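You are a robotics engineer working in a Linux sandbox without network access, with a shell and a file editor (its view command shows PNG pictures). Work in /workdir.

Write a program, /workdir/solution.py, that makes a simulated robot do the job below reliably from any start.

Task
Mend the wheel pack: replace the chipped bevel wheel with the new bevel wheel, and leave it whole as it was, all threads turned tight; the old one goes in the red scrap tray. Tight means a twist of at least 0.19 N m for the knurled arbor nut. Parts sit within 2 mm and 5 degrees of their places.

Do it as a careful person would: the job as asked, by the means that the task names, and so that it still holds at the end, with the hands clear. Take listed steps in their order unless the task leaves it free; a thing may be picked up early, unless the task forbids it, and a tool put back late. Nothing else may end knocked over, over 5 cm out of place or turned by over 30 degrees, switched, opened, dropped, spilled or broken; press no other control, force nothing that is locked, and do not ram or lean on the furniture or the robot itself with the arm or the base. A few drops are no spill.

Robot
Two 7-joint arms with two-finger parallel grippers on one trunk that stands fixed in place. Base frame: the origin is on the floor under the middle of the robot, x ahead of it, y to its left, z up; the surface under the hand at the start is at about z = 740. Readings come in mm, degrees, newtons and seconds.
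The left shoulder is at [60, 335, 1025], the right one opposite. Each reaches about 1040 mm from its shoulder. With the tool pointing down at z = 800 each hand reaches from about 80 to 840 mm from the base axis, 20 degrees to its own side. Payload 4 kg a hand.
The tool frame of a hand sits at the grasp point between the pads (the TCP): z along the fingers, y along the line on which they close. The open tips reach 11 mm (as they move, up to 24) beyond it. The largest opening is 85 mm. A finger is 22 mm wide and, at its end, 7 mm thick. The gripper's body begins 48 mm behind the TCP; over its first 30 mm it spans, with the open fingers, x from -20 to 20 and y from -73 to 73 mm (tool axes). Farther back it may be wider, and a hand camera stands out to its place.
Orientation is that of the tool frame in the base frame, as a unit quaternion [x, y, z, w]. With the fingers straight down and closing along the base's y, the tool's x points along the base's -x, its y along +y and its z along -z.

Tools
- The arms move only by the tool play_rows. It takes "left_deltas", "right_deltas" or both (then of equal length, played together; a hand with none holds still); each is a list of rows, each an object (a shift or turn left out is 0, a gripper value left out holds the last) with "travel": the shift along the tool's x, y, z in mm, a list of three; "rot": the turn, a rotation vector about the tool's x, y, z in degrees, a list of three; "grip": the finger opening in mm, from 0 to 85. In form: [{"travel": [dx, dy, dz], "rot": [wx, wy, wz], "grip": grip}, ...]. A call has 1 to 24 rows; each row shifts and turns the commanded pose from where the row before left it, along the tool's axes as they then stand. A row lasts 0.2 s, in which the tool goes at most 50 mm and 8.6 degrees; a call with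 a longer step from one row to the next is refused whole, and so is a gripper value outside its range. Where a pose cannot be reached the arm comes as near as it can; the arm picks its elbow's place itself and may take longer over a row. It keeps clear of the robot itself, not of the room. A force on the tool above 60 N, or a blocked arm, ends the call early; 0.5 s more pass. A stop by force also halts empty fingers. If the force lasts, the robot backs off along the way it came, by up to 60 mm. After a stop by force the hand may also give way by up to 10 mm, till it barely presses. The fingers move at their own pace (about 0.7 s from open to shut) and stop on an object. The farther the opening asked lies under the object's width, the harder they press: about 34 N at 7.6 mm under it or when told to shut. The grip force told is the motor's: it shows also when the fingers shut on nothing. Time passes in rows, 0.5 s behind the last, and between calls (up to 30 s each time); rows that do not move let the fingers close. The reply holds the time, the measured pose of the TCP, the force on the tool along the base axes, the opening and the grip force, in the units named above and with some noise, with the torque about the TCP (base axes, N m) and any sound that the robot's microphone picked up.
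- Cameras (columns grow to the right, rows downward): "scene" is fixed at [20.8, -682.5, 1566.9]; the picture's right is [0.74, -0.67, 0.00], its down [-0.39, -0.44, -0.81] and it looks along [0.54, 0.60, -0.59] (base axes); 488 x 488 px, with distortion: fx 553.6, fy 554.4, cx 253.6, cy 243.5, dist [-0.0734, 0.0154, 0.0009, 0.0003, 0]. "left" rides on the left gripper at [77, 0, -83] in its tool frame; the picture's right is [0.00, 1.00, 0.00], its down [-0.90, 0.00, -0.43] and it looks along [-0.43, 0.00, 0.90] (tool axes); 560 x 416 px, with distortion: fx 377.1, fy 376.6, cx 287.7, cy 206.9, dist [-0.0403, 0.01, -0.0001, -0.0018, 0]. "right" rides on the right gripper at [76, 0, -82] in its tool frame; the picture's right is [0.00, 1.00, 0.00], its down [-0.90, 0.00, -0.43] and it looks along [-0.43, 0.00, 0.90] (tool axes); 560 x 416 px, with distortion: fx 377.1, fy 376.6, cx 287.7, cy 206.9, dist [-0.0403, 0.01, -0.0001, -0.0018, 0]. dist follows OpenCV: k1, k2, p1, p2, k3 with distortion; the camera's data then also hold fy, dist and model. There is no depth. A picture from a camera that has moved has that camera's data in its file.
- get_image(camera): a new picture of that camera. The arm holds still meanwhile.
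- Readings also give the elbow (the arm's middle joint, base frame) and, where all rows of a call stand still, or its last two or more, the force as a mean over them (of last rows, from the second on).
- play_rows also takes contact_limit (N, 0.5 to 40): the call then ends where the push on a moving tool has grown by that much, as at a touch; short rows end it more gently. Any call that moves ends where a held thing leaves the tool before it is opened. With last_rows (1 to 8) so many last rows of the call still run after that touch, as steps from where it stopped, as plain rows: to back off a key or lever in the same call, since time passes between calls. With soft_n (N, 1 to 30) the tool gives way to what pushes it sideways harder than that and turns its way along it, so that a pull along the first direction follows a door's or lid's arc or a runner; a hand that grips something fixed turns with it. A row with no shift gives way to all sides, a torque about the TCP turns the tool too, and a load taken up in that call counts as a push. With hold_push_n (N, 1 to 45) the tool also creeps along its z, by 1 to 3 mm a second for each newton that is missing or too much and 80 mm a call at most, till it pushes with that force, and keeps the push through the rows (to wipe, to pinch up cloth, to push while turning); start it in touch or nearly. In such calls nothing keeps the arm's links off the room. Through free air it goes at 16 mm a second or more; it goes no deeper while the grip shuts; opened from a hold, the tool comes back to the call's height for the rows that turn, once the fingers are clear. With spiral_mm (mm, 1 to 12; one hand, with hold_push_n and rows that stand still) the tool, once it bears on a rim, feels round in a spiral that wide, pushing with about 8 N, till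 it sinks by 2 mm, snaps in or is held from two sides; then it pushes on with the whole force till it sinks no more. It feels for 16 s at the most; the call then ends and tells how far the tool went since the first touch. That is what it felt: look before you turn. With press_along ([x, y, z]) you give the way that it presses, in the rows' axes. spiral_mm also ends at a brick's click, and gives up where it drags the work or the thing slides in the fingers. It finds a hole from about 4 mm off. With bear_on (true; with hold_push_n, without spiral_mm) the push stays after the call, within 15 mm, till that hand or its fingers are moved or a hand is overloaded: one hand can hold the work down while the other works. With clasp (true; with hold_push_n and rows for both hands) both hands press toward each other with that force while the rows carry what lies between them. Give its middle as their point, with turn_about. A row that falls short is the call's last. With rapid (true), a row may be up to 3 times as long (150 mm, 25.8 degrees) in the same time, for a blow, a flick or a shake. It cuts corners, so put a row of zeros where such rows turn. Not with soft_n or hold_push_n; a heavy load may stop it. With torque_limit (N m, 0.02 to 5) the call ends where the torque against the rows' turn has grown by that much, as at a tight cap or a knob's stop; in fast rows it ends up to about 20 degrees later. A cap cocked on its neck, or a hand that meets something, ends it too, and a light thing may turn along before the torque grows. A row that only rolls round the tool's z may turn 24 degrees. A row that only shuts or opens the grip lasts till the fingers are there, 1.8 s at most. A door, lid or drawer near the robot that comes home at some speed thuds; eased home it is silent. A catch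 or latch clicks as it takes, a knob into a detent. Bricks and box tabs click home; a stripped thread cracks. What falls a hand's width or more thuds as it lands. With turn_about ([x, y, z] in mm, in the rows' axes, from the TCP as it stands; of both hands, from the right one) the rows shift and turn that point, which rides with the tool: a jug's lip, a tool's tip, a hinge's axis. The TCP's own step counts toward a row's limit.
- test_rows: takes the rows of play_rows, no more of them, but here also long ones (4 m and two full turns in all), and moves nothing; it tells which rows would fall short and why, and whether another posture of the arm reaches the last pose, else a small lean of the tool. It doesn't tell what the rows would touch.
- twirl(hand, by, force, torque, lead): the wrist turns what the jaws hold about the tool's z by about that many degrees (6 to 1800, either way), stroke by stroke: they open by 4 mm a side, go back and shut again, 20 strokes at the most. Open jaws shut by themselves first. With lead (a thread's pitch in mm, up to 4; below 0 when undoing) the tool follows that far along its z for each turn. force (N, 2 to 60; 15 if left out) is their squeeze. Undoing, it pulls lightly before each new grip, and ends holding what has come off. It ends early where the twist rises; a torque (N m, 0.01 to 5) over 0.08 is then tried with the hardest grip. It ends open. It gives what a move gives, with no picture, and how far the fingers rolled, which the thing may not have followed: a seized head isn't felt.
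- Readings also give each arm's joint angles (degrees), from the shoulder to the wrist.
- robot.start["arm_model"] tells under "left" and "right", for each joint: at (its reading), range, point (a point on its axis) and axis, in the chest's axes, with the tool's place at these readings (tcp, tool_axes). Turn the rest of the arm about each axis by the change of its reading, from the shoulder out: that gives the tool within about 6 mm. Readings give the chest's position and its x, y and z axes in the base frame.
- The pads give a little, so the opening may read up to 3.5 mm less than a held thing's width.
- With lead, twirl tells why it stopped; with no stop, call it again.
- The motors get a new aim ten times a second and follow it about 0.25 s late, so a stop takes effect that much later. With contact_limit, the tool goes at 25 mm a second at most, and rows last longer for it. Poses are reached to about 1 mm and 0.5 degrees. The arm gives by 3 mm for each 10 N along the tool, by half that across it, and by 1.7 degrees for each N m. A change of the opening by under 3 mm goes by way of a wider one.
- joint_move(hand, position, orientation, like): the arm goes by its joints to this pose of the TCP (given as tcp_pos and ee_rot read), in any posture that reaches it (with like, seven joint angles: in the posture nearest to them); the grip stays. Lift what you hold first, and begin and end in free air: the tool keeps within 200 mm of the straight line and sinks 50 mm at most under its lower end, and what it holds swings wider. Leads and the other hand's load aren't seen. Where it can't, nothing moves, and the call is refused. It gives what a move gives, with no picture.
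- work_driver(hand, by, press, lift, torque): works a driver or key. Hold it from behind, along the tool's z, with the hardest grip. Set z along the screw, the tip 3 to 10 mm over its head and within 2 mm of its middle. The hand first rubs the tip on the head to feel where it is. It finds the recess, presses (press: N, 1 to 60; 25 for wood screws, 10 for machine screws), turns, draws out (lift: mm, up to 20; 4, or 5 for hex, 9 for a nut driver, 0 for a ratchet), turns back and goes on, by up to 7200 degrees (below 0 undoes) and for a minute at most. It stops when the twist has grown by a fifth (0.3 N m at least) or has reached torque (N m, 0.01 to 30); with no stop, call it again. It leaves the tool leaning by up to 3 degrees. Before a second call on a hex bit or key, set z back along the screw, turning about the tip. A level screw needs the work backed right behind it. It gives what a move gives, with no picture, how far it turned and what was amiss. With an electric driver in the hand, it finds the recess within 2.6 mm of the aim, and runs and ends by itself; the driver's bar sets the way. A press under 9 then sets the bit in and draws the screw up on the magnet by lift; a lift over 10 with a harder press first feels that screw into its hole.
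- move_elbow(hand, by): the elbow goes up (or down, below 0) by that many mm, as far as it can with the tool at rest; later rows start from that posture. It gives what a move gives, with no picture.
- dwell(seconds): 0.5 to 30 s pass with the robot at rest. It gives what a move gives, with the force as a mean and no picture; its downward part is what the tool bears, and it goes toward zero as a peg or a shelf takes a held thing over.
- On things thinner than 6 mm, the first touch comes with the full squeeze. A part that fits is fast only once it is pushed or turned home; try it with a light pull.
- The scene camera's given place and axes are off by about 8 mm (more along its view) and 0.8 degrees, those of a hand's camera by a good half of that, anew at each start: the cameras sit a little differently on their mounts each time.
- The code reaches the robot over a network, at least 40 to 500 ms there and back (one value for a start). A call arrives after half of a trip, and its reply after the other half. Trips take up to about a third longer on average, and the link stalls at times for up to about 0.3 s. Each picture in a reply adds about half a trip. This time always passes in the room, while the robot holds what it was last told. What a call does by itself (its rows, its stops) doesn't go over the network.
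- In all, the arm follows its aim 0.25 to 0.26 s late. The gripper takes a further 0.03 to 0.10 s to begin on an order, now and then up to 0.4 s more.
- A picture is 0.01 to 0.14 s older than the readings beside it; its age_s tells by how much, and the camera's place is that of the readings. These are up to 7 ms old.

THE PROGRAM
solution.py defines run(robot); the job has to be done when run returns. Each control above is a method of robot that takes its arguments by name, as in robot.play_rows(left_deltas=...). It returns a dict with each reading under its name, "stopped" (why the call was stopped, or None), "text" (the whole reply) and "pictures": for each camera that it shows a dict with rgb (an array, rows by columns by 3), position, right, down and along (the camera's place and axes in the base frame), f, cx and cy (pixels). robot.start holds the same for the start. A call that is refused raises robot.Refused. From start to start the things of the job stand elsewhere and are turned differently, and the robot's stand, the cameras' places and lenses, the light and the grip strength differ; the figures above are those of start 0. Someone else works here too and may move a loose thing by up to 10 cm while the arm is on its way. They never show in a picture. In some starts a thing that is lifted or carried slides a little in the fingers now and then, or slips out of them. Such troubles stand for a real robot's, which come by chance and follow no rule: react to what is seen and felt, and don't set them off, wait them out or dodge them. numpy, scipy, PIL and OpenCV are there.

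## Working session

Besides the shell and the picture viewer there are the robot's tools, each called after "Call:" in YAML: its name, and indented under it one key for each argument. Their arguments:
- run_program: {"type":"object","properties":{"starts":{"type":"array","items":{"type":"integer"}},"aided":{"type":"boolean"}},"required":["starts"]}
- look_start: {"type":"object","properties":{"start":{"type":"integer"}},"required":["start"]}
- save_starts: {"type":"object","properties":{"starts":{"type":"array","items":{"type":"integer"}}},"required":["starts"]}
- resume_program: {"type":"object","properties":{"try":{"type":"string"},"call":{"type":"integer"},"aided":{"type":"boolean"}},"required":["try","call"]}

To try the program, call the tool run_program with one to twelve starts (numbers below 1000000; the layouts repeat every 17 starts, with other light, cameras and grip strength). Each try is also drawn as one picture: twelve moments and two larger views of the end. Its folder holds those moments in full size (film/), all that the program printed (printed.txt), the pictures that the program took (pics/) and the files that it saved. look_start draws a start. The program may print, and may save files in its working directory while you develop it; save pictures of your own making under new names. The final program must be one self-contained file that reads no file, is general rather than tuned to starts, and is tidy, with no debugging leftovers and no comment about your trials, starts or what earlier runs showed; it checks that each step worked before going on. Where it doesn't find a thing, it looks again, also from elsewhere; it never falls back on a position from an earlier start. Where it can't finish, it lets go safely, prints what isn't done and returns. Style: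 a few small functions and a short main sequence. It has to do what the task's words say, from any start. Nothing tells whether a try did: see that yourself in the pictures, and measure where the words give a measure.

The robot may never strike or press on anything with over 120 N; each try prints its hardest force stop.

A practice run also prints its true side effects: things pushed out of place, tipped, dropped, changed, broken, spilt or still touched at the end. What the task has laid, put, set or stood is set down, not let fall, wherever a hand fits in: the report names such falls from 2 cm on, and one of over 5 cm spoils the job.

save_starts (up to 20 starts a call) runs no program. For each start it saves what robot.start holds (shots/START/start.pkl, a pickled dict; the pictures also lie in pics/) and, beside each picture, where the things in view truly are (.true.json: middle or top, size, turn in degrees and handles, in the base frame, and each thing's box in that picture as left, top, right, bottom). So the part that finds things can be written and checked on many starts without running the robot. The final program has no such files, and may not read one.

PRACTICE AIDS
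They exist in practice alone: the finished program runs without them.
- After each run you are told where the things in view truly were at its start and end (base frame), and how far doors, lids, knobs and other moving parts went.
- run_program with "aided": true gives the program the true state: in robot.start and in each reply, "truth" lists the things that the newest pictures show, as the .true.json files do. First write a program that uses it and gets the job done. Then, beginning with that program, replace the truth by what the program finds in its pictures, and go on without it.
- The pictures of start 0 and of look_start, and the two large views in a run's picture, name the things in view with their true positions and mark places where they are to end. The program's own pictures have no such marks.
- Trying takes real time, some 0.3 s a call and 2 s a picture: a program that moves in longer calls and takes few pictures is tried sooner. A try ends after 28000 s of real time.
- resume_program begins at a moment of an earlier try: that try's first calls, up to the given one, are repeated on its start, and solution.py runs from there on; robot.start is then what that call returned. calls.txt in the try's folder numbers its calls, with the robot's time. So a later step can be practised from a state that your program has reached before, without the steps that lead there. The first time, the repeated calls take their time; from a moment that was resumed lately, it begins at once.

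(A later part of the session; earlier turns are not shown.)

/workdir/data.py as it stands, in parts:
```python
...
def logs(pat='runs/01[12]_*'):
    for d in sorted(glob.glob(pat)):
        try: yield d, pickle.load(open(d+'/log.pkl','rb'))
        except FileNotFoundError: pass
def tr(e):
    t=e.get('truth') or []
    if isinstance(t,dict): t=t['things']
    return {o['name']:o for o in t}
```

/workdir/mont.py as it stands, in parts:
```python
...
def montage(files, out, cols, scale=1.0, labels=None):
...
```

View /workdir/view/a.png

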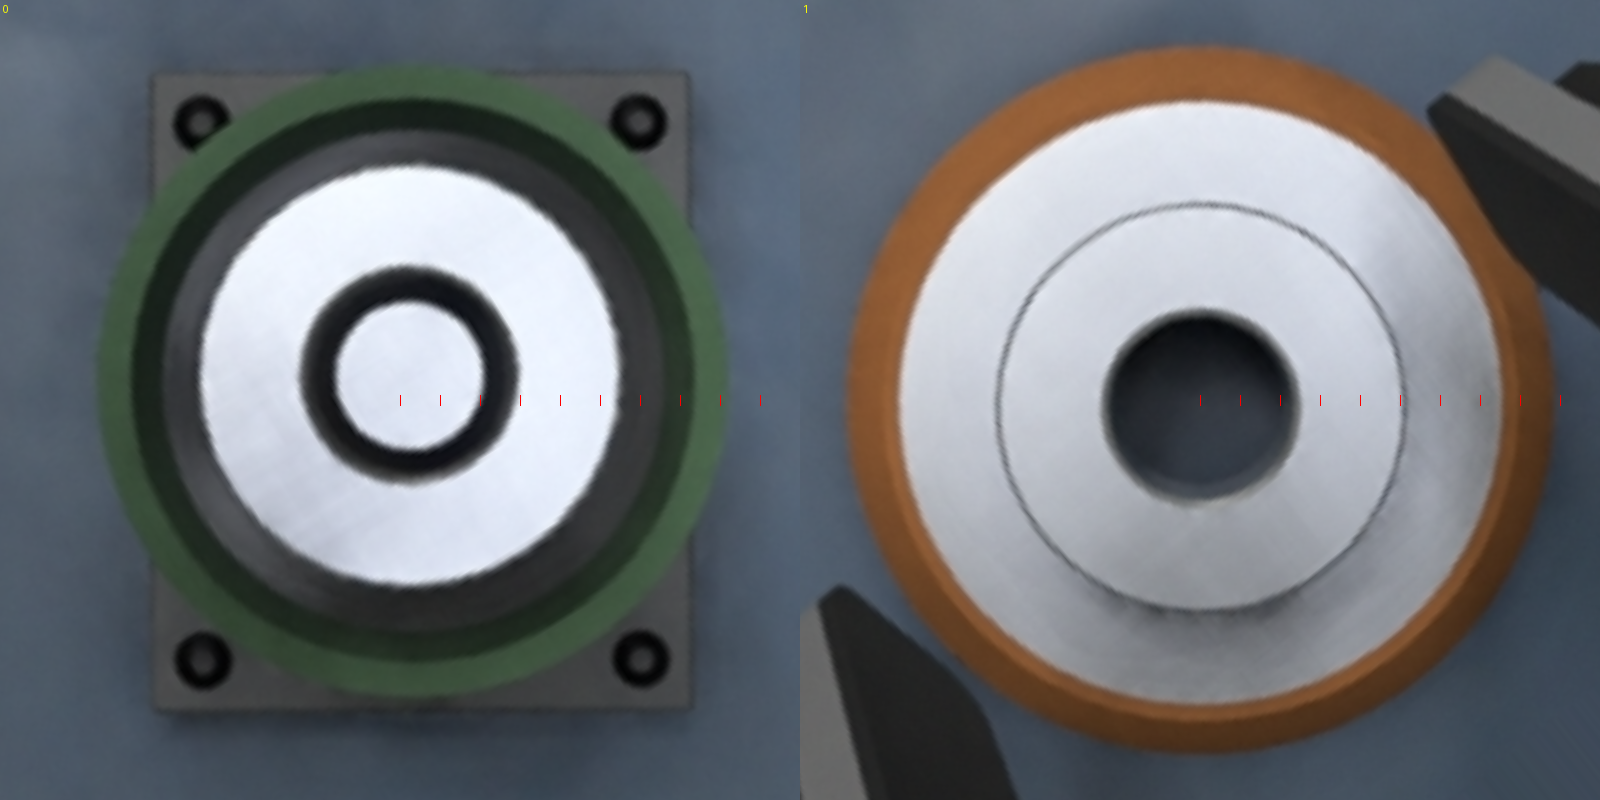

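```bash
cd /workdir && ls && cat aided.py
```

```text
aided.py
data.py
ex1.py
ex2.py
ex3.py
ex4.py
ex5.py
geo.py
lib0.py
mont.py
pics
runs
shots
solution.py
start0
view
vis0.py
import numpy as np, cv2, pickle
from collections import namedtuple
from scipy.spatial.transform import Rotation as Rot
np.set_printoptions(suppress=True, precision=1, linewidth=200)
UP = np.array([0, 0, 1.])
BENCH = 740.
ARBOR_TOP = 916.
Part = namedtuple('Part', 'name height width tip_at tilt seat')
NUT = Part('knurled arbor nut', 16, 43, 3, 0, 902.5)
LONG = Part('long spacer', 32, 32, 21.5, 0, 870)
CUP = Part('cup wheel', 28, 75, 18, 0, 862)
MID = Part('middle spacer', 16, 34, 3, 0, 846)
OLD = Part('chipped bevel wheel', 20, 46, 12, 35, 826)
NEW = OLD._replace(name='bevel wheel')
LOG = []; TRUE = {}

def wrap(a): return (a + 180) % 360 - 180
def attitude(h, t=0., r=0.): return Rot.from_euler('ZYX', [h, -t, 180 + r], degrees=True)
def reach(w): return np.sqrt(57.15**2 - (w / 2 - 5.46)**2) - 32.53
def note(r):
    t = r.get('truth') or []
    if isinstance(t, dict): t = t['things']
    for o in t: TRUE[o['name']] = dict(o, t=r.get('t'))

class Hand:
    def __init__(self, robot, side):
        self.robot, self.side = robot, side
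        self.shoulder = np.array([60, 335 if side == 'left' else -335, 1025.])
        self.read(robot.start); self.held = None
    def read(self, r):
        s = self.side; self.last = r; note(r)
        self.pos = np.array(r[s + '_tcp_pos'], float)
        self.rot = Rot.from_quat(r[s + '_ee_rot'])
        h, p, ro = self.rot.as_euler('ZYX', degrees=True)
        self.heading = self.bearing(self.pos) + wrap(h - self.bearing(self.pos))
        self.tilt, self.roll = -p, wrap(ro - 180)
        self.force = np.array(r[s + '_force'], float); self.torque = np.array(r[s + '_ft_torque'], float)
        self.opening, self.squeeze = r[s + '_opening'], r[s + '_grasp_force']
        return r
    def bearing(self, p):
        return np.degrees(np.arctan2(p[1] - self.shoulder[1], p[0] - self.shoulder[0]))
    def play(self, rows, **kw):
        for i in range(0, len(rows), 24):
            r = self.read(self.robot.play_rows(**{self.side + '_deltas': rows[i:i + 24]}, **kw))
            if 'heard' in r['text'] or 'out of reach' in r['text'] or (r['stopped'] and 'as was asked' not in r['text']): self.say('!!')
            if self.held and (self.opening < self.held.width - 6 or 'left the' in r['text'] or 'leaves' in r['text']):
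                part, self.held = self.held, None
                self.say('LOST', part); print(r['text']); self.look('lost'); self.read(self.robot.dwell(seconds=2)); self.look('lost2'); self.look('lost', 'scene'); self.say('LOST2', part)
                raise SystemError
            if r['stopped']: break
        return r
    def go(self, p, h=None, t=None, grip=None, step=45., **kw):
        a = np.r_[self.pos, self.heading, self.tilt, self.roll]
        b = np.r_[p, self.heading if h is None else h, self.tilt if t is None else t, 0 if h is not None else self.roll]
        n = int(np.ceil(max(np.linalg.norm((b - a)[:3]) / step, np.linalg.norm((b - a)[3:]) / 8.3, 1)))
        w = np.linspace(a, b, n + 1); R = [attitude(*q[3:]) for q in w]
        rows = [{'travel': R[k].inv().apply(w[k + 1, :3] - w[k, :3]).tolist(), 'rot': (R[k].inv() * R[k + 1]).as_rotvec(degrees=True).tolist()} for k in range(n)]
        if grip is not None: rows[0]['grip'] = float(grip)
        return self.play(rows, **kw)
    def settle(self, p, h, t, tol=0.5):
        self.go(p, h, t)
        for k in range(4):
            e = p - self.pos
            if np.linalg.norm(e[:2]) < tol and abs(e[2]) < 1: break
            self.go(self.pos + e * 0.65, h, t)
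    def grip(self, w):
        self.held = None
        return self.play([{'grip': float(w)}])
    def look(self, tag='', cam=None):
        r = self.robot.get_image(camera=cam or self.side); note(r)
        p = r['pictures'][cam or self.side]
        LOG.append(dict(tag=tag, side=cam or self.side, pic=p, pos=self.pos, quat=self.rot.as_quat(), opening=self.opening, truth=r.get('truth')))
        return p
    def say(self, tag='', part=None, q=False):
        r = self.last
        extra = [l[:110] for l in r['text'].split('\n') if not l.startswith(('left_', 'right_', 'chest', 't:')) and 'joints allow' not in l]
        extra = ['limit' if 'force on the tool changed' in e else e for e in extra]
        s = ''
        if part and part.name in TRUE:
            o = TRUE[part.name]; s = f"| {part.name[:7]} {o['centre']} y{o['yaw']} t{o['tilt']} rel {self.rot.inv().apply(o['centre'] - self.pos)}"
        print(tag, self.side[0], r['t'], self.pos, f'h{self.heading:.0f} t{self.tilt:.1f}', 'F', self.force, f'Tz {self.torque[2]:.2f}', self.opening, self.squeeze, np.round(r[self.side + '_joint angles']).astype(int) if q else '', r[self.side + '_elbow'] if q else '', extra or '', s)

def foot_in_tool(part):
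    x = -7 if part.tilt else 0
    return np.array([x, 0, reach(part.width)]) - attitude(0, part.tilt).inv().apply(UP * part.tip_at)
def tcp_for(part, foot, h): return foot - attitude(h, part.tilt).apply(foot_in_tool(part))
SPHERES = np.array([[0, 0, 0, 35], [0, 45, -45, 30], [0, -45, -45, 30], [85, 0, -90, 28], [0, 0, -110, 60], [0, 0, -180, 60], [70, 0, -150, 50], [0, 0, -250, 55]], float)
def choose(H, part, foot, things):
    best = None
    for rel in range(-140, 141, 10):
        h = H.bearing(foot) + rel; R = attitude(h, part.tilt); p = tcp_for(part, foot, h)
        d = [np.linalg.norm(p + UP * z + R.apply([0, 0, -310]) - H.shoulder) for z in (0, 930 - foot[2])]
        c = p + R.apply(SPHERES[:, :3])
        gap = min([60] + [(np.hypot(np.maximum(np.linalg.norm(c[:, :2] - o[:2], axis=1) - o[2], 0), np.maximum(c[:, 2] - o[3], 0)) - SPHERES[:, 3]).min() for o in things])
        score = min(gap, min(d) - 290, 720 - max(d)) - abs(rel) / 10
        if best is None or score > best[0]: best = score, h
    return best[1]
def foot_of(part): return np.array(TRUE[part.name]['centre']) - UP * part.height / 2
def wide(part): return min(85, part.width + 18)
def home(H):
    H.go(np.r_[H.pos[:2], max(H.pos[2], 1000)])
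    p = np.array([400, H.shoulder[1] * 0.9, 1050]); H.go(p, np.clip(H.heading, -90, 90), 0); H.say('home', q=True)

def pick(H, part, foot, h):
    p = tcp_for(part, foot, h); on = foot[2] > 800
    top = tcp_for(part, np.r_[foot[:2], ARBOR_TOP + 25], h)
    H.go(top, h, part.tilt, grip=wide(part))
    if not on: H.look('high ' + part.name); H.go(p + UP * 35, h, part.tilt); H.look('near ' + part.name)
    if not on and np.linalg.norm(foot_of(part) - foot) > 1.5: print('MOVED', part.name, foot, foot_of(part)); return pick(H, part, foot_of(part), h)
    H.go(p + UP * 14, h, part.tilt, step=15)
    H.settle(p + UP * 12, h, part.tilt)
    H.go(p, step=4, contact_limit=6)
    H.grip(part.width - 15); H.held = part; H.say('grip', part, q=True); H.look('gripped ' + part.name)
    z = p[2] + ARBOR_TOP + 15 - foot[2]
    H.go(np.r_[H.pos[:2], z], step=8 if on else 30); H.look('lifted ' + part.name); H.say('lift', part)

def put(H, part, foot, h):
    p = tcp_for(part, foot, h)
    H.go(np.r_[p[:2], H.pos[2]], h, part.tilt, step=30); H.go(p + UP * 10, h, part.tilt, step=30); H.look('held ' + part.name); H.say('carried', part)
    H.go(p - UP * 6, step=3, contact_limit=4); H.say('put', part, q=True)
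    H.grip(wide(part)); H.go(np.r_[H.pos[:2], 970])

def fit(H, part, axis, h, off):
    p = tcp_for(part, np.r_[axis, ARBOR_TOP + 4], h) + off
    H.go(p + UP * 8, h, part.tilt, step=30); H.settle(p, h, part.tilt); H.look('hover ' + part.name); H.say('hover', part, q=True)
    H.go(H.pos - UP * 16, step=2, contact_limit=8); H.say('enter', part)
    if part is NUT: return
    z = tcp_for(part, np.r_[axis, part.seat], h)[2]
    for k in range(6):
        H.go(np.r_[H.pos[:2], z - 5], step=5, contact_limit=10); H.say('slide', part)
        if H.pos[2] < z + 1.5: break
    H.grip(wide(part)); H.go(np.r_[H.pos[:2], 990], step=25); H.look('after ' + part.name); H.say('out', part)

PITCH = 1.4
def turn(deg, n): return [{'rot': [0, 0, deg / n], 'travel': [0, 0, PITCH * deg / 360 / n]}] * n
def back(deg, n): return [{'rot': [0, 0, deg / n]}] * n
def unscrew(H, axis):
    h = H.bearing(axis) - 66
    p = tcp_for(NUT, np.r_[axis, NUT.seat], h)
    H.go(p + UP * 40, h, 0, grip=wide(NUT)); H.look('pack'); H.settle(p, h, 0, 0.4); H.look('nut')
    rows = []
    for k in range(22):
        H.play(rows + [{'grip': 28}] + turn(-132, 11))
        f = H.force
        r = H.go(H.pos + UP * 12, step=2, contact_limit=6)
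        if k % 4 == 0 or k > 10: H.say(f'undo {k} {f}', NUT, q=k % 4 == 0)
        if not r['stopped']: break
        rows = [{'grip': 52}] + back(132, 11)
    H.held = NUT; H.go(H.pos + UP * 12); H.look('lifted nut'); H.say('lift', NUT)

def screw(H, axis):
    H.held = None
    for k in range(22):
        r = H.play(turn(132, 11), torque_limit=0.15)
        if k % 4 == 0 or k > 9 or r['stopped']: H.say(f'do {k}', NUT)
        if r['stopped']: break
        if k < 4:
            z = H.pos[2]; r = H.go(H.pos + UP * 3, step=1, contact_limit=5); H.say(f'pull {k}', NUT)
            if not r['stopped']: H.go(H.pos - UP * 6, step=1, contact_limit=4); H.say('reseat', NUT)
        H.play([{'grip': 52}] + back(-132, 11) + [{'grip': 28}])
    for k in range(12):
        H.play(turn(2, 1) + [{}, {}]); H.say('tight', NUT)
        if abs(H.torque[2]) > 0.35: break
    H.grip(60); H.go(H.pos + UP * 80); H.look('end'); H.say('end', NUT)

def job(robot):
    L, R = Hand(robot, 'left'), Hand(robot, 'right')
    axis = np.array(TRUE[NUT.name]['centre'][:2]); tray = np.array(TRUE['red scrap tray inside']['top'])
    A, B = (L, R) if axis[1] > 0 else (R, L)
    for H in (B, A):
        sg = 1 if H is L else -1
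        p = np.array([500, sg * 230, 1080]); H.go(p, H.bearing(p) - sg * 90 * (1 if H.heading * sg < 0 else -1), 25); H.look('survey'); H.say('survey', q=True)
        if H is B: home(H)
    things = [np.r_[axis, 55, 920], np.r_[tray[:2], 100, 768], np.r_[foot_of(NEW)[:2], 44, 760]]
    h = A.bearing(axis); A.go(np.r_[axis, 975] - attitude(h, 25).apply([77, 0, -83]) * [1, 1, 0], h, 25); A.look('top')
    unscrew(A, axis)
    spots = {}
    for part in (NUT, LONG, CUP, MID):
        best = None
        for x in np.arange(axis[0] - 280, axis[0], 10):
            for y in np.arange(axis[1] - 300, axis[1] + 300, 10):
                d = np.hypot(x - A.shoulder[0], y - A.shoulder[1])
                gap = min(np.hypot(x - o[0], y - o[1]) - o[2] - (40 if o[3] > 900 else 0) for o in things)
                s = min(gap, 90) * 5 - np.hypot(x - axis[0], y - axis[1]) - 5 * max(0, 330 - d) - 5 * max(0, d - 620)
                if best is None or s > best[0]: best = s, np.array([x, y, BENCH])
        if part is not NUT: pick(A, part, np.r_[axis, part.seat], A.bearing(axis))
        put(A, part, best[1], choose(A, part, best[1], things))
        things.append(np.r_[best[1][:2], part.width / 2, BENCH + part.height])
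    if A is L: home(L)
    pick(R, OLD, np.r_[axis, OLD.seat], R.bearing(axis))
    R.look('', 'scene')
    put(R, OLD, tray, choose(R, OLD, tray, things[:1])); R.look('tray'); R.say('tray', OLD); home(R)
    def others(f): return [o for o in things if np.linalg.norm(o[:2] - f[:2]) > 20]
    for H, part, off in ((L, NEW, [0, 0, 0]), (A, MID, [0, 2.2, 0]), (A, CUP, [0, 0, 0]), (A, LONG, [0, 0, 0]), (A, NUT, [0, 0, 0])):
        f = foot_of(part); pick(H, part, f, choose(H, part, f, others(f)))
        fit(H, part, axis, H.bearing(axis) + (66 if part is NUT else 0), np.array(off))
        if H is not A: home(H)
    screw(A, axis)

def run(robot):
    try: job(robot)
    except SystemError: pass
    finally:
        with open('log.pkl', 'wb') as f: pickle.dump(LOG, f)
        print(' ' * 2500)
```

```bash
cd /workdir && cat data.py mont.py geo.py vis0.py; ls runs; ls shots shots/0 shots/0/pics
```

```text
import pickle, glob, numpy as np
from scipy.spatial.transform import Rotation as Rot
def logs(pat='runs/01[12]_*'):
    for d in sorted(glob.glob(pat)):
        try: yield d, pickle.load(open(d+'/log.pkl','rb'))
        except FileNotFoundError: pass
def tr(e):
    t=e.get('truth') or []
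    if isinstance(t,dict): t=t['things']
    return {o['name']:o for o in t}
import sys, numpy as np
from PIL import Image, ImageDraw
def montage(files, out, cols, scale=1.0, labels=None):
    ims=[Image.open(f).convert('RGB') if isinstance(f,str) else Image.fromarray(f) for f in files]
    ims=[i.resize((int(i.width*scale),int(i.height*scale)),Image.LANCZOS) for i in ims]
    w=max(i.width for i in ims); h=max(i.height for i in ims)
    rows=(len(ims)+cols-1)//cols
    M=Image.new('RGB',(w*cols,h*rows))
    for k,i in enumerate(ims):
        d=ImageDraw.Draw(i); d.text((3,3),str(labels[k]) if labels else str(k),fill=(255,255,0))
        M.paste(i,((k%cols)*w,(k//cols)*h))
    M.save(out)
if __name__=='__main__':
    montage(sys.argv[4:],sys.argv[1],int(sys.argv[2]),float(sys.argv[3]),[f[-22:] for f in sys.argv[4:]])
import json, numpy as np, cv2
from PIL import Image
def load(f):
    j=json.load(open(f.replace('.png','.json'))); j={k:(np.array(v) if isinstance(v,list) else v) for k,v in j.items()}
    j['rgb']=np.array(Image.open(f).convert('RGB')); return j
def K(c): return np.array([[c['f'],0,c['cx']],[0,c['fy'],c['cy']],[0,0,1.]])
def Rc(c): return np.array([c['right'],c['down'],c['along']])
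def proj(c,P):
    q=(np.atleast_2d(P)-c['position'])@Rc(c).T
    return cv2.projectPoints(q.astype(float),np.zeros(3),np.zeros(3),K(c),np.array(c['dist'],float))[0][:,0]
def ray(c,uv):
    n=cv2.undistortPoints(np.array(uv,float).reshape(-1,1,2),K(c),np.array(c['dist'],float))[:,0]
    return np.c_[n,np.ones(len(n))]@Rc(c)
def onplane(c,uv,z):
    d=ray(c,uv); return c['position']+d*((z-c['position'][2])/d[:,2])[:,None]
def circ(cx,cy,z,r,n=90):
    a=np.linspace(0,2*np.pi,n); return np.c_[cx+r*np.cos(a),cy+r*np.sin(a),np.full(n,z)]
import numpy as np, cv2
from scipy.spatial.transform import Rotation as Rot
UP=np.array([0,0,1.])
class View:
    def __init__(self, pic, fix=np.zeros(6)):
        axes = np.array([pic['right'], pic['down'], pic['along']], float)
        self.place = np.array(pic['position'], float) + fix[:3] @ axes
        self.axes = Rot.from_rotvec(fix[3:], degrees=True).as_matrix().T @ axes
        self.pic = pic
        self.log = np.log(cv2.GaussianBlur(pic['rgb'].astype(np.float32), (0, 0), 0.7) + 8)
    def project(self, P):
        q = (P - self.place) @ self.axes.T
        x, y = q[..., 0] / q[..., 2], q[..., 1] / q[..., 2]
        k1, k2, p1, p2, k3 = self.pic['dist']
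        r = x * x + y * y; k = 1 + r * (k1 + r * (k2 + r * k3))
        u = (x * k + 2 * p1 * x * y + p2 * (r + 2 * x * x)) * self.pic['f'] + self.pic['cx']
        v = (y * k + p1 * (r + 2 * y * y) + 2 * p2 * x * y) * self.pic['fy'] + self.pic['cy']
        return u.astype(np.float32), v.astype(np.float32)
    def sample(self, P, img=None):
        u, v = self.project(P)
        return cv2.remap(self.log if img is None else img, u, v, cv2.INTER_LINEAR, borderMode=cv2.BORDER_REPLICATE)
def ring(r, z, n=48):
    a = (np.arange(n) + .5) * 2 * np.pi / n
    return np.c_[r * np.cos(a), r * np.sin(a), np.full(n, z)]
def edge_score(view, centres, circles, d, sat=0.4):
    P = np.vstack([ring(r + d, z) for r, z in circles]); Q = np.vstack([ring(r - d, z) for r, z in circles])
    g = np.linalg.norm(view.sample(centres[:, None] + P) - view.sample(centres[:, None] + Q), axis=2)
    return (g / (g + sat)).mean(1)
def fit(view, c, circles, span=8, depth=True):
    c = np.array(c, float); step = span / 6
    while True:
        ray = (c - view.place) / abs((c - view.place)[2])
        px = np.linalg.norm(c - view.place) / view.pic['f']
        k = np.arange(-6, 7) if step == span / 6 else np.arange(-3, 4)
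        G = np.array(np.meshgrid(k, k, k if depth else [0])).reshape(3, -1).T * step
        C = c + G[:, :1] * [1, 0, 0] + G[:, 1:2] * [0, 1, 0] + G[:, 2:] * ray * 2
        s = edge_score(view, C, circles, max(step * .8, px * .8)); c = C[s.argmax()]
        if step < px / 5: return c, s.max()
        step /= 2.2
002_start0
003_start0
004_start0
005_start0
006_start0
007_start0
008_start0
009_start0
010_start0
011_start0
011_start5
012_start1
012_start11
012_start12
012_start13
012_start16
012_start2
012_start4
012_start7
shots:
0
1
10
11
12
13
14
15
16
2
3
4
5
6
7
8
9

shots/0:
pics
start.pkl

shots/0/pics:
000_left.json
000_left.png
000_left.true.json
000_right.json
000_right.png
000_right.true.json
000_scene.json
000_scene.png
000_scene.true.json
```

```bash
cd /workdir && python -c "
from data import *
from mont import montage
d,L=next(logs('runs/012_start4'))
print(len(L))
for i,e in enumerate(L): print(i,e['tag'],e['side'],np.round(e['pos']),e['opening'],list(tr(e))[:0])
montage([e['pic']['rgb'] for e in L[:12]],'view/m1.png',3,0.9,[e['tag'] for e in L[:12]])
print(tr(L[2]))
"; cat shots/0/pics/000_scene.true.json
```

```text
51
0 survey left [ 500.  230. 1080.] 85.3 []
1 survey right [ 499. -230. 1080.] 85.2 []
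2 top right [624. -40. 974.] 85.2 []
3 pack right [655. -20. 969.] 61.5 []
4 nut right [655. -22. 927.] 61.5 []
5 lifted nut right [655. -22. 961.] 42.8 []
6 held knurled arbor nut right [ 507. -131.  775.] 42.8 []
7 gripped long spacer right [654. -22. 916.] 32.2 []
8 lifted long spacer right [654. -22. 976.] 32.2 []
9 held long spacer right [425. -53. 795.] 32.2 []
10 gripped cup wheel right [655. -22. 895.] 75.0 []
11 lifted cup wheel right [655. -22. 963.] 75.0 []
12 held cup wheel right [ 595. -181.  782.] 75.0 []
13 gripped middle spacer right [654. -23. 874.] 34.1 []
14 lifted middle spacer right [655. -24. 958.] 34.1 []
15 held middle spacer right [ 472. -241.  775.] 34.1 []
16 gripped chipped bevel wheel right [650. -25. 861.] 46.2 []
17 lifted chipped bevel wheel right [650. -26. 964.] 46.2 []
18  scene [650. -26. 964.] 46.2 []
19 held chipped bevel wheel right [ 626. -359.  787.] 46.2 []
20 tray right [ 624. -359.  969.] 64.2 []
21 high bevel wheel left [485.  82. 975.] 64.5 []
22 near bevel wheel left [482.  80. 808.] 64.5 []
23 gripped bevel wheel left [484.  82. 774.] 45.7 []
24 lifted bevel wheel left [483.  82. 965.] 45.7 []
25 hover bevel wheel left [649. -19. 954.] 45.7 []
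26 after bevel wheel left [650. -19. 986.] 64.3 []
27 high middle spacer right [ 476. -244.  967.] 52.3 []
28 near middle spacer right [ 475. -243.  804.] 52.3 []
29 gripped middle spacer right [ 475. -242.  768.] 34.2 []
30 lifted middle spacer right [ 476. -240.  956.] 34.2 []
31 hover middle spacer right [655. -20. 947.] 34.2 []
32 after middle spacer right [654. -18. 990.] 51.2 []
33 high cup wheel right [ 593. -182.  974.] 85.3 []
34 near cup wheel right [ 596. -182.  809.] 85.3 []
35 gripped cup wheel right [ 596. -182.  774.] 74.9 []
36 lifted cup wheel right [ 598. -182.  963.] 74.9 []
37 hover cup wheel right [655. -22. 953.] 74.9 []
38 after cup wheel right [656. -22. 990.] 85.1 []
39 high long spacer right [426. -51. 987.] 50.4 []
40 near long spacer right [426. -52. 821.] 50.4 []
41 gripped long spacer right [427. -51. 786.] 32.1 []
42 lifted long spacer right [428. -52. 976.] 32.1 []
43 hover long spacer right [655. -22. 965.] 32.1 []
44 after long spacer right [655. -21. 984.] 49.6 []
45 high knurled arbor nut right [ 503. -130.  968.] 60.9 []
46 near knurled arbor nut right [ 506. -133.  800.] 60.9 []
47 gripped knurled arbor nut right [ 505. -131.  765.] 41.6 []
48 lifted knurled arbor nut right [ 504. -134.  956.] 41.6 []
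49 hover knurled arbor nut right [655. -22. 945.] 41.6 []
50 end right [ 654.  -20. 1013.] 60.1 []
{'flute wheel': {'name': 'flute wheel', 'centre': [655.0, -22.0, 804.0], 'size': [100.0, 98.0, 20.0], 'yaw': -90.0, 'tilt': 0, 'foot_top_z': [794.0, 814.0]}, 'bevel wheel': {'name': 'bevel wheel', 'centre': [487.0, 76.0, 750.0], 'size': [88.0, 86.0, 20.0], 'yaw': -118.0, 'tilt': 0, 'foot_top_z': [740.0, 760.0]}, 'middle spacer': {'name': 'middle spacer', 'centre': [655.0, -22.0, 854.0], 'size': [34.0, 34.0, 16.0], 'yaw': -90.0, 'tilt': 0, 'foot_top_z': [846.0, 862.0]}, 'cup wheel': {'name': 'cup wheel', 'centre': [655.0, -22.0, 876.0], 'size': [75.0, 73.0, 28.0], 'yaw': -90.0, 'tilt': 0, 'foot_top_z': [862.0, 890.0]}, 'long spacer': {'name': 'long spacer', 'centre': [655.0, -22.0, 886.0], 'size': [32.0, 32.0, 32.0], 'yaw': -90.0, 'tilt': 0, 'foot_top_z': [870.0, 902.0]}, 'knurled arbor nut': {'name': 'knurled arbor nut', 'centre': [655.0, -22.0, 911.0], 'size': [43.0, 43.0, 16.0], 'yaw': -90.0, 'tilt': 0, 'foot_top_z': [903.0, 919.0]}, 'chipped bevel wheel': {'name': 'chipped bevel wheel', 'centre': [655.0, -22.0, 836.0], 'size': [88.0, 86.0, 20.0], 'yaw': -90.0, 'tilt': 0, 'foot_top_z': [826.0, 846.0]}, 'red scrap tray inside': {'name': 'red scrap tray inside', 'top': [632.0, -359.0, 744.0], 'size': [140.0, 130.0], 'yaw': 103.0}, 'leaflet': {'name': 'leaflet', 'centre': [928.0, 39.0, 873.0], 'size': [420.0, 193.0, 265.0], 'yaw': -104.0, 'tilt': 0, 'foot_top_z': [740.0, 1005.0]}, 'red scrap tray': {'name': 'red scrap tray', 'centre': [632.0, -359.0, 754.0], 'size': [150.0, 140.0, 28.0], 'yaw': -77.0, 'tilt': 0, 'foot_top_z': [740.0, 768.0]}}
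{"time_s": 0.0, "things": [{"name": "flute wheel", "centre": [555.0, 28.0, 804.0], "size": [100.0, 98.0, 20.0], "yaw": -90.0, "tilt": 0, "foot_top_z": [794.0, 814.0], "box": [198, 287, 245, 313]}, {"name": "bevel wheel", "centre": [359.0, 107.0, 750.0], "size": [88.0, 86.0, 20.0], "yaw": -114.0, "tilt": 0, "foot_top_z": [740.0, 760.0], "box": [105, 324, 147, 355]}, {"name": "middle spacer", "centre": [555.0, 28.0, 854.0], "size": [34.0, 34.0, 16.0], "yaw": -90.0, "tilt": 0, "foot_top_z": [846.0, 862.0], "box": [212, 278, 229, 284]}, {"name": "cup wheel", "centre": [555.0, 28.0, 876.0], "size": [75.0, 73.0, 28.0], "yaw": -90.0, "tilt": 0, "foot_top_z": [862.0, 890.0], "box": [202, 253, 238, 281]}, {"name": "long spacer", "centre": [555.0, 28.0, 886.0], "size": [32.0, 32.0, 32.0], "yaw": -90.0, "tilt": 0, "foot_top_z": [870.0, 902.0], "box": [212, 261, 228, 272]}, {"name": "knurled arbor nut", "centre": [555.0, 28.0, 911.0], "size": [43.0, 43.0, 16.0], "yaw": -90.0, "tilt": 0, "foot_top_z": [903.0, 919.0], "box": [209, 244, 230, 263]}, {"name": "chipped bevel wheel", "centre": [555.0, 28.0, 836.0], "size": [88.0, 86.0, 20.0], "yaw": -90.0, "tilt": 0, "foot_top_z": [826.0, 846.0], "box": [200, 275, 242, 300]}, {"name": "red scrap tray inside", "top": [694.0, -284.0, 744.0], "size": [140.0, 130.0], "yaw": 72.0}]}
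```

View /workdir/view/m1.png

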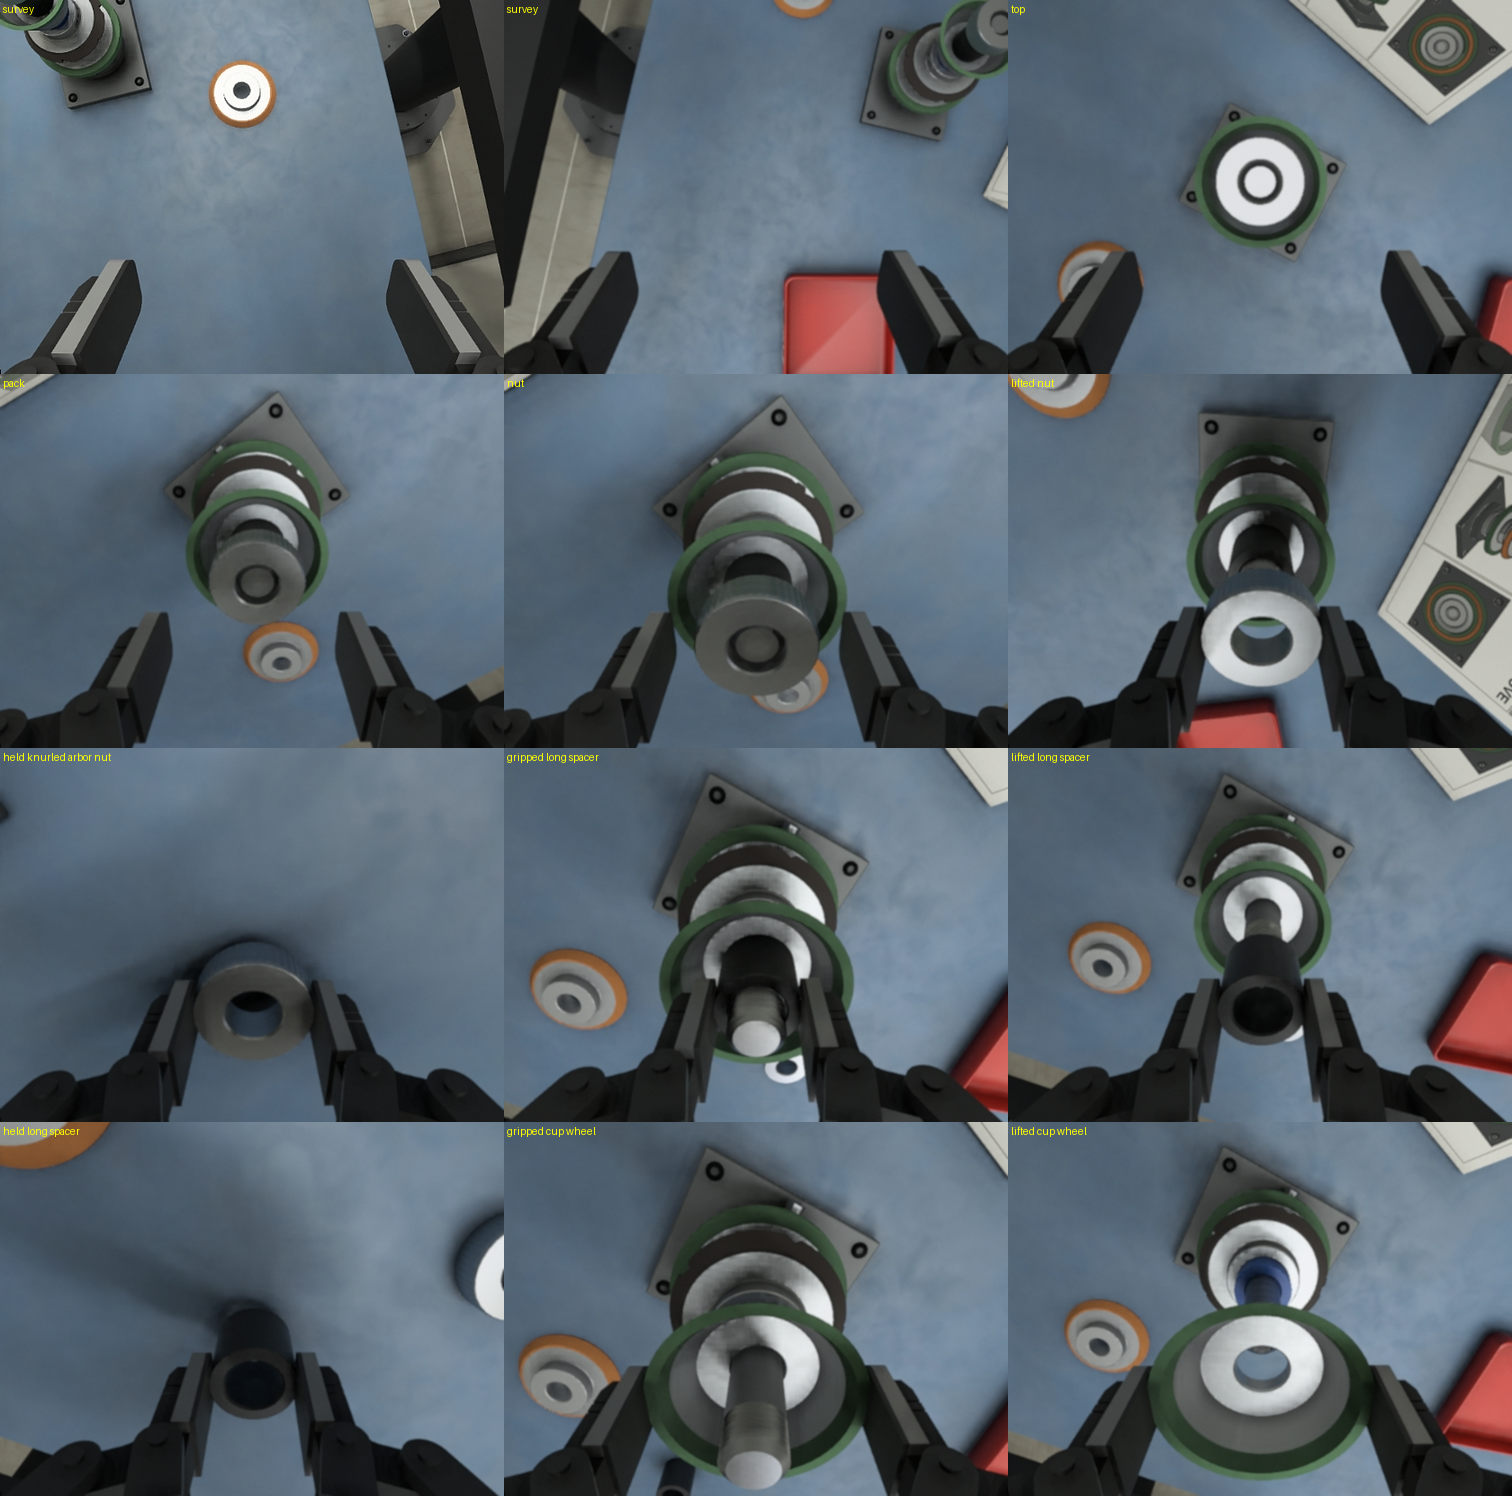

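```bash
cd /workdir && python -c "
from data import *
from mont import montage
d,L=next(logs('runs/012_start4'))
I=[14,17,21,22,24,25,27,28,31,33,34,37,39,40,43,45,46,49,50,26]
montage([L[i]['pic']['rgb'] for i in I],'view/m1.png',4,0.75,[L[i]['tag'] for i in I])
"
```

```text
(no output)
```

View /workdir/view/m1.png

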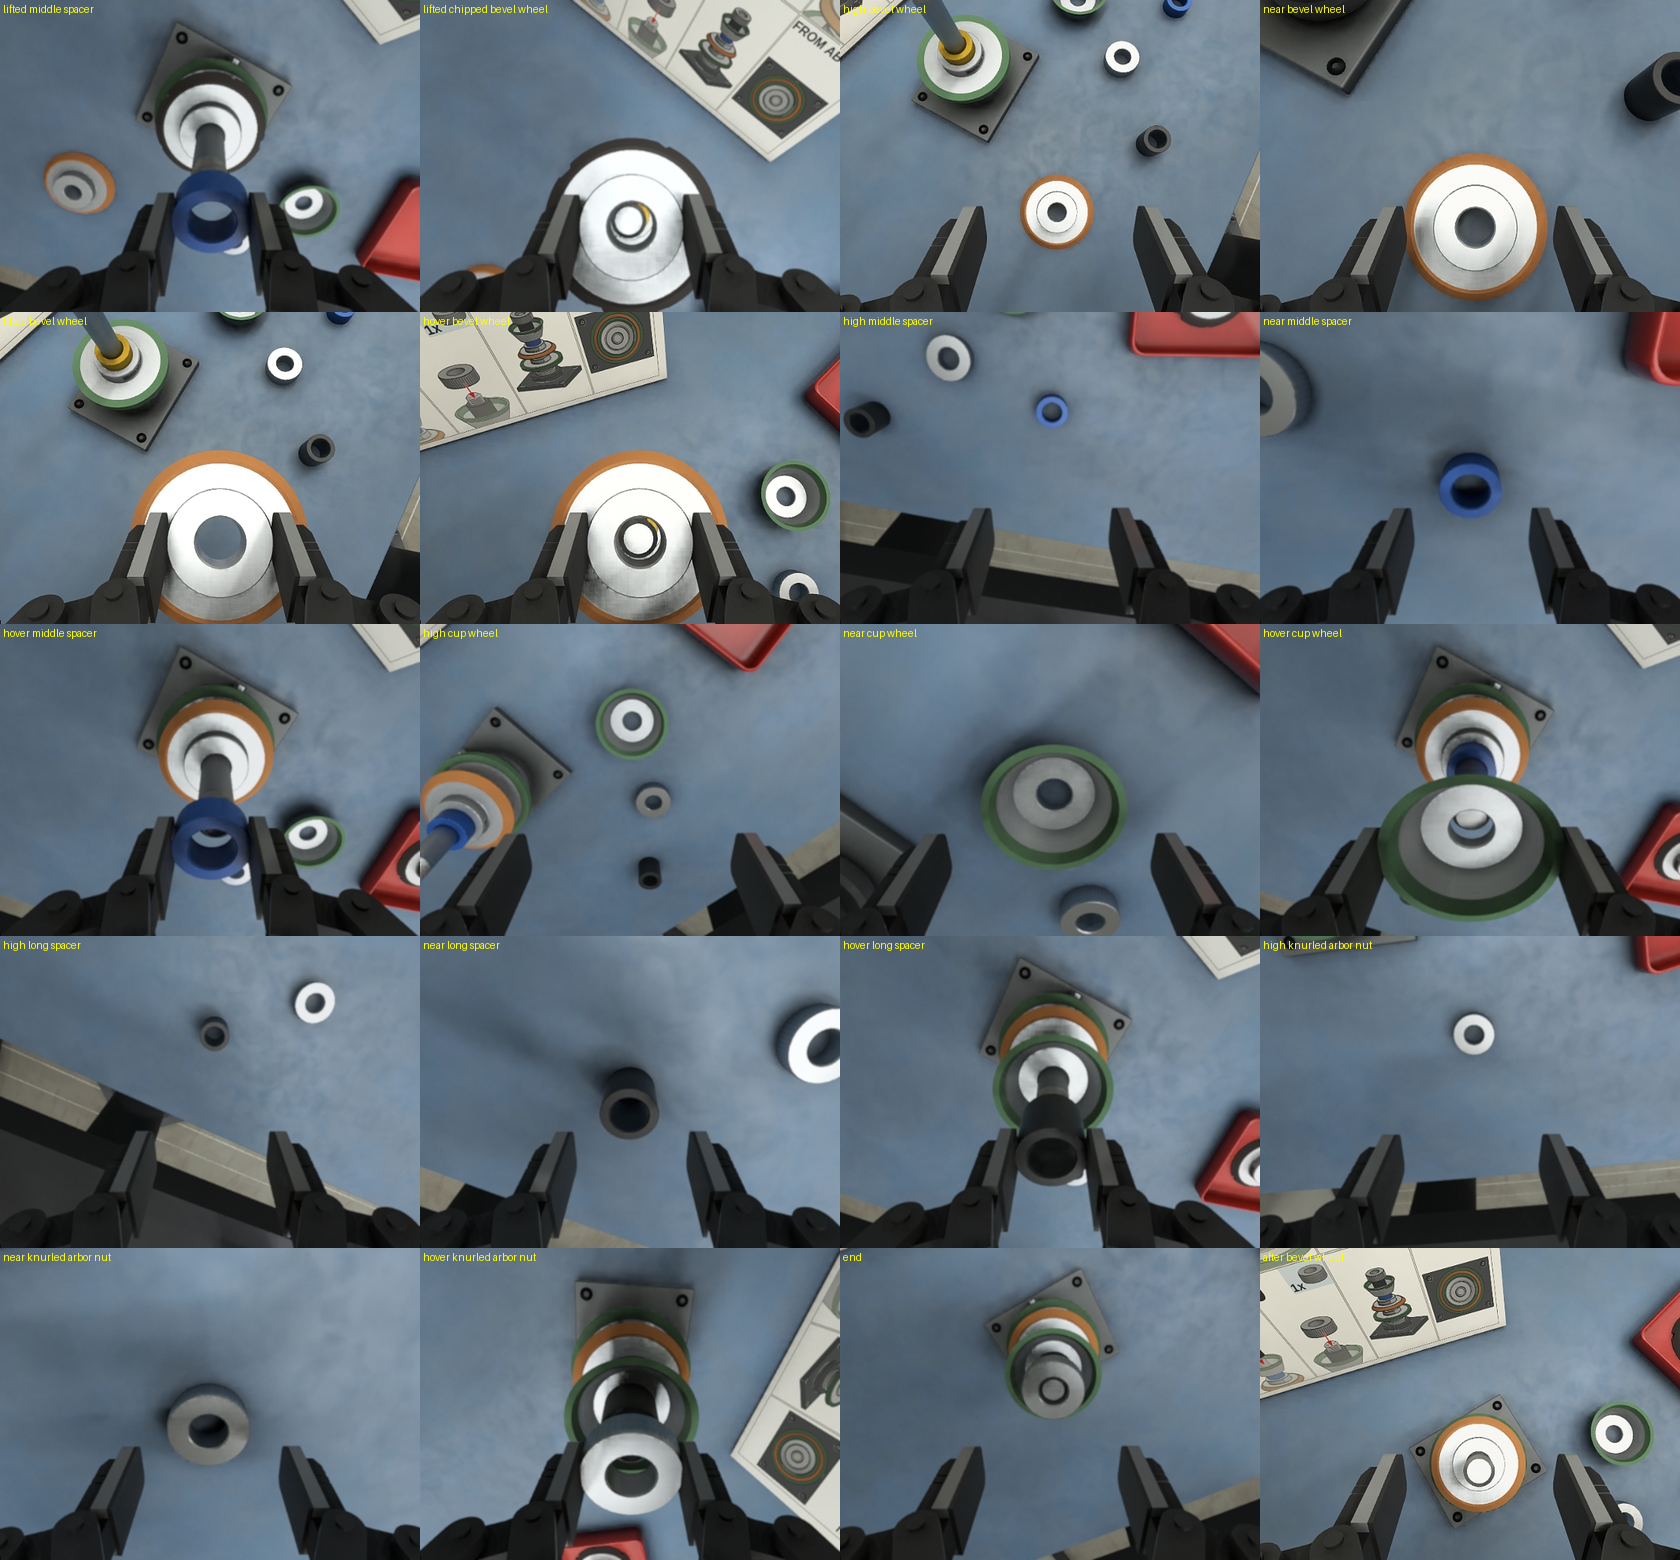

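```bash
cd /workdir && python -c "
from data import *
from mont import montage
import cv2
S=[]
for d,L in logs():
    e=[e for e in L if e['tag']=='nut'][0]
    g=cv2.cvtColor(e['pic']['rgb'],cv2.COLOR_RGB2GRAY).astype(np.float32)
    a=cv2.GaussianBlur(g,(0,0),.6); b=cv2.GaussianBlur(g,(0,0),2)
    m=lambda x: np.percentile(np.hypot(cv2.Sobel(x,-1,1,0),cv2.Sobel(x,-1,0,1)),99.5)
    print(d,e['side'],len(L),round(m(a)/m(b),2), np.median(e['pic']['rgb'].reshape(-1,3),0))
"
```

```text
runs/011_start0 left 51 2.05 [74. 83. 89.]
runs/011_start5 right 51 1.89 [ 73.  86. 102.]
runs/012_start1 left 51 2.18 [ 81.  99. 116.]
runs/012_start11 right 51 1.86 [61. 67. 74.]
runs/012_start12 right 51 1.93 [76. 88. 97.]
runs/012_start13 left 27 1.99 [68. 79. 92.]
runs/012_start16 left 51 2.12 [ 85.  97. 110.]
runs/012_start2 left 55 1.66 [101. 112. 119.]
runs/012_start4 right 51 1.63 [ 84. 101. 114.]
runs/012_start7 left 8 1.74 [ 96. 116. 138.]
```

```bash
cd /workdir && python -c "
from data import *
from mont import montage
import cv2
d,L=next(logs('runs/012_start1'))
T=['nut','lifted nut','near knurled arbor nut','near long spacer','lifted long spacer','near middle spacer','lifted middle spacer','near cup wheel','lifted cup wheel']
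ims=[]
for t in T:
    e=[e for e in L if e['tag']==t][-1]
    im=e['pic']['rgb'][120:400,140:430]
    im=(255*(im/255.)**0.7).astype(np.uint8)
    ims.append(im)
montage(ims,'view/m1.png',3,1.8,T)
"
```

```text
(no output)
```

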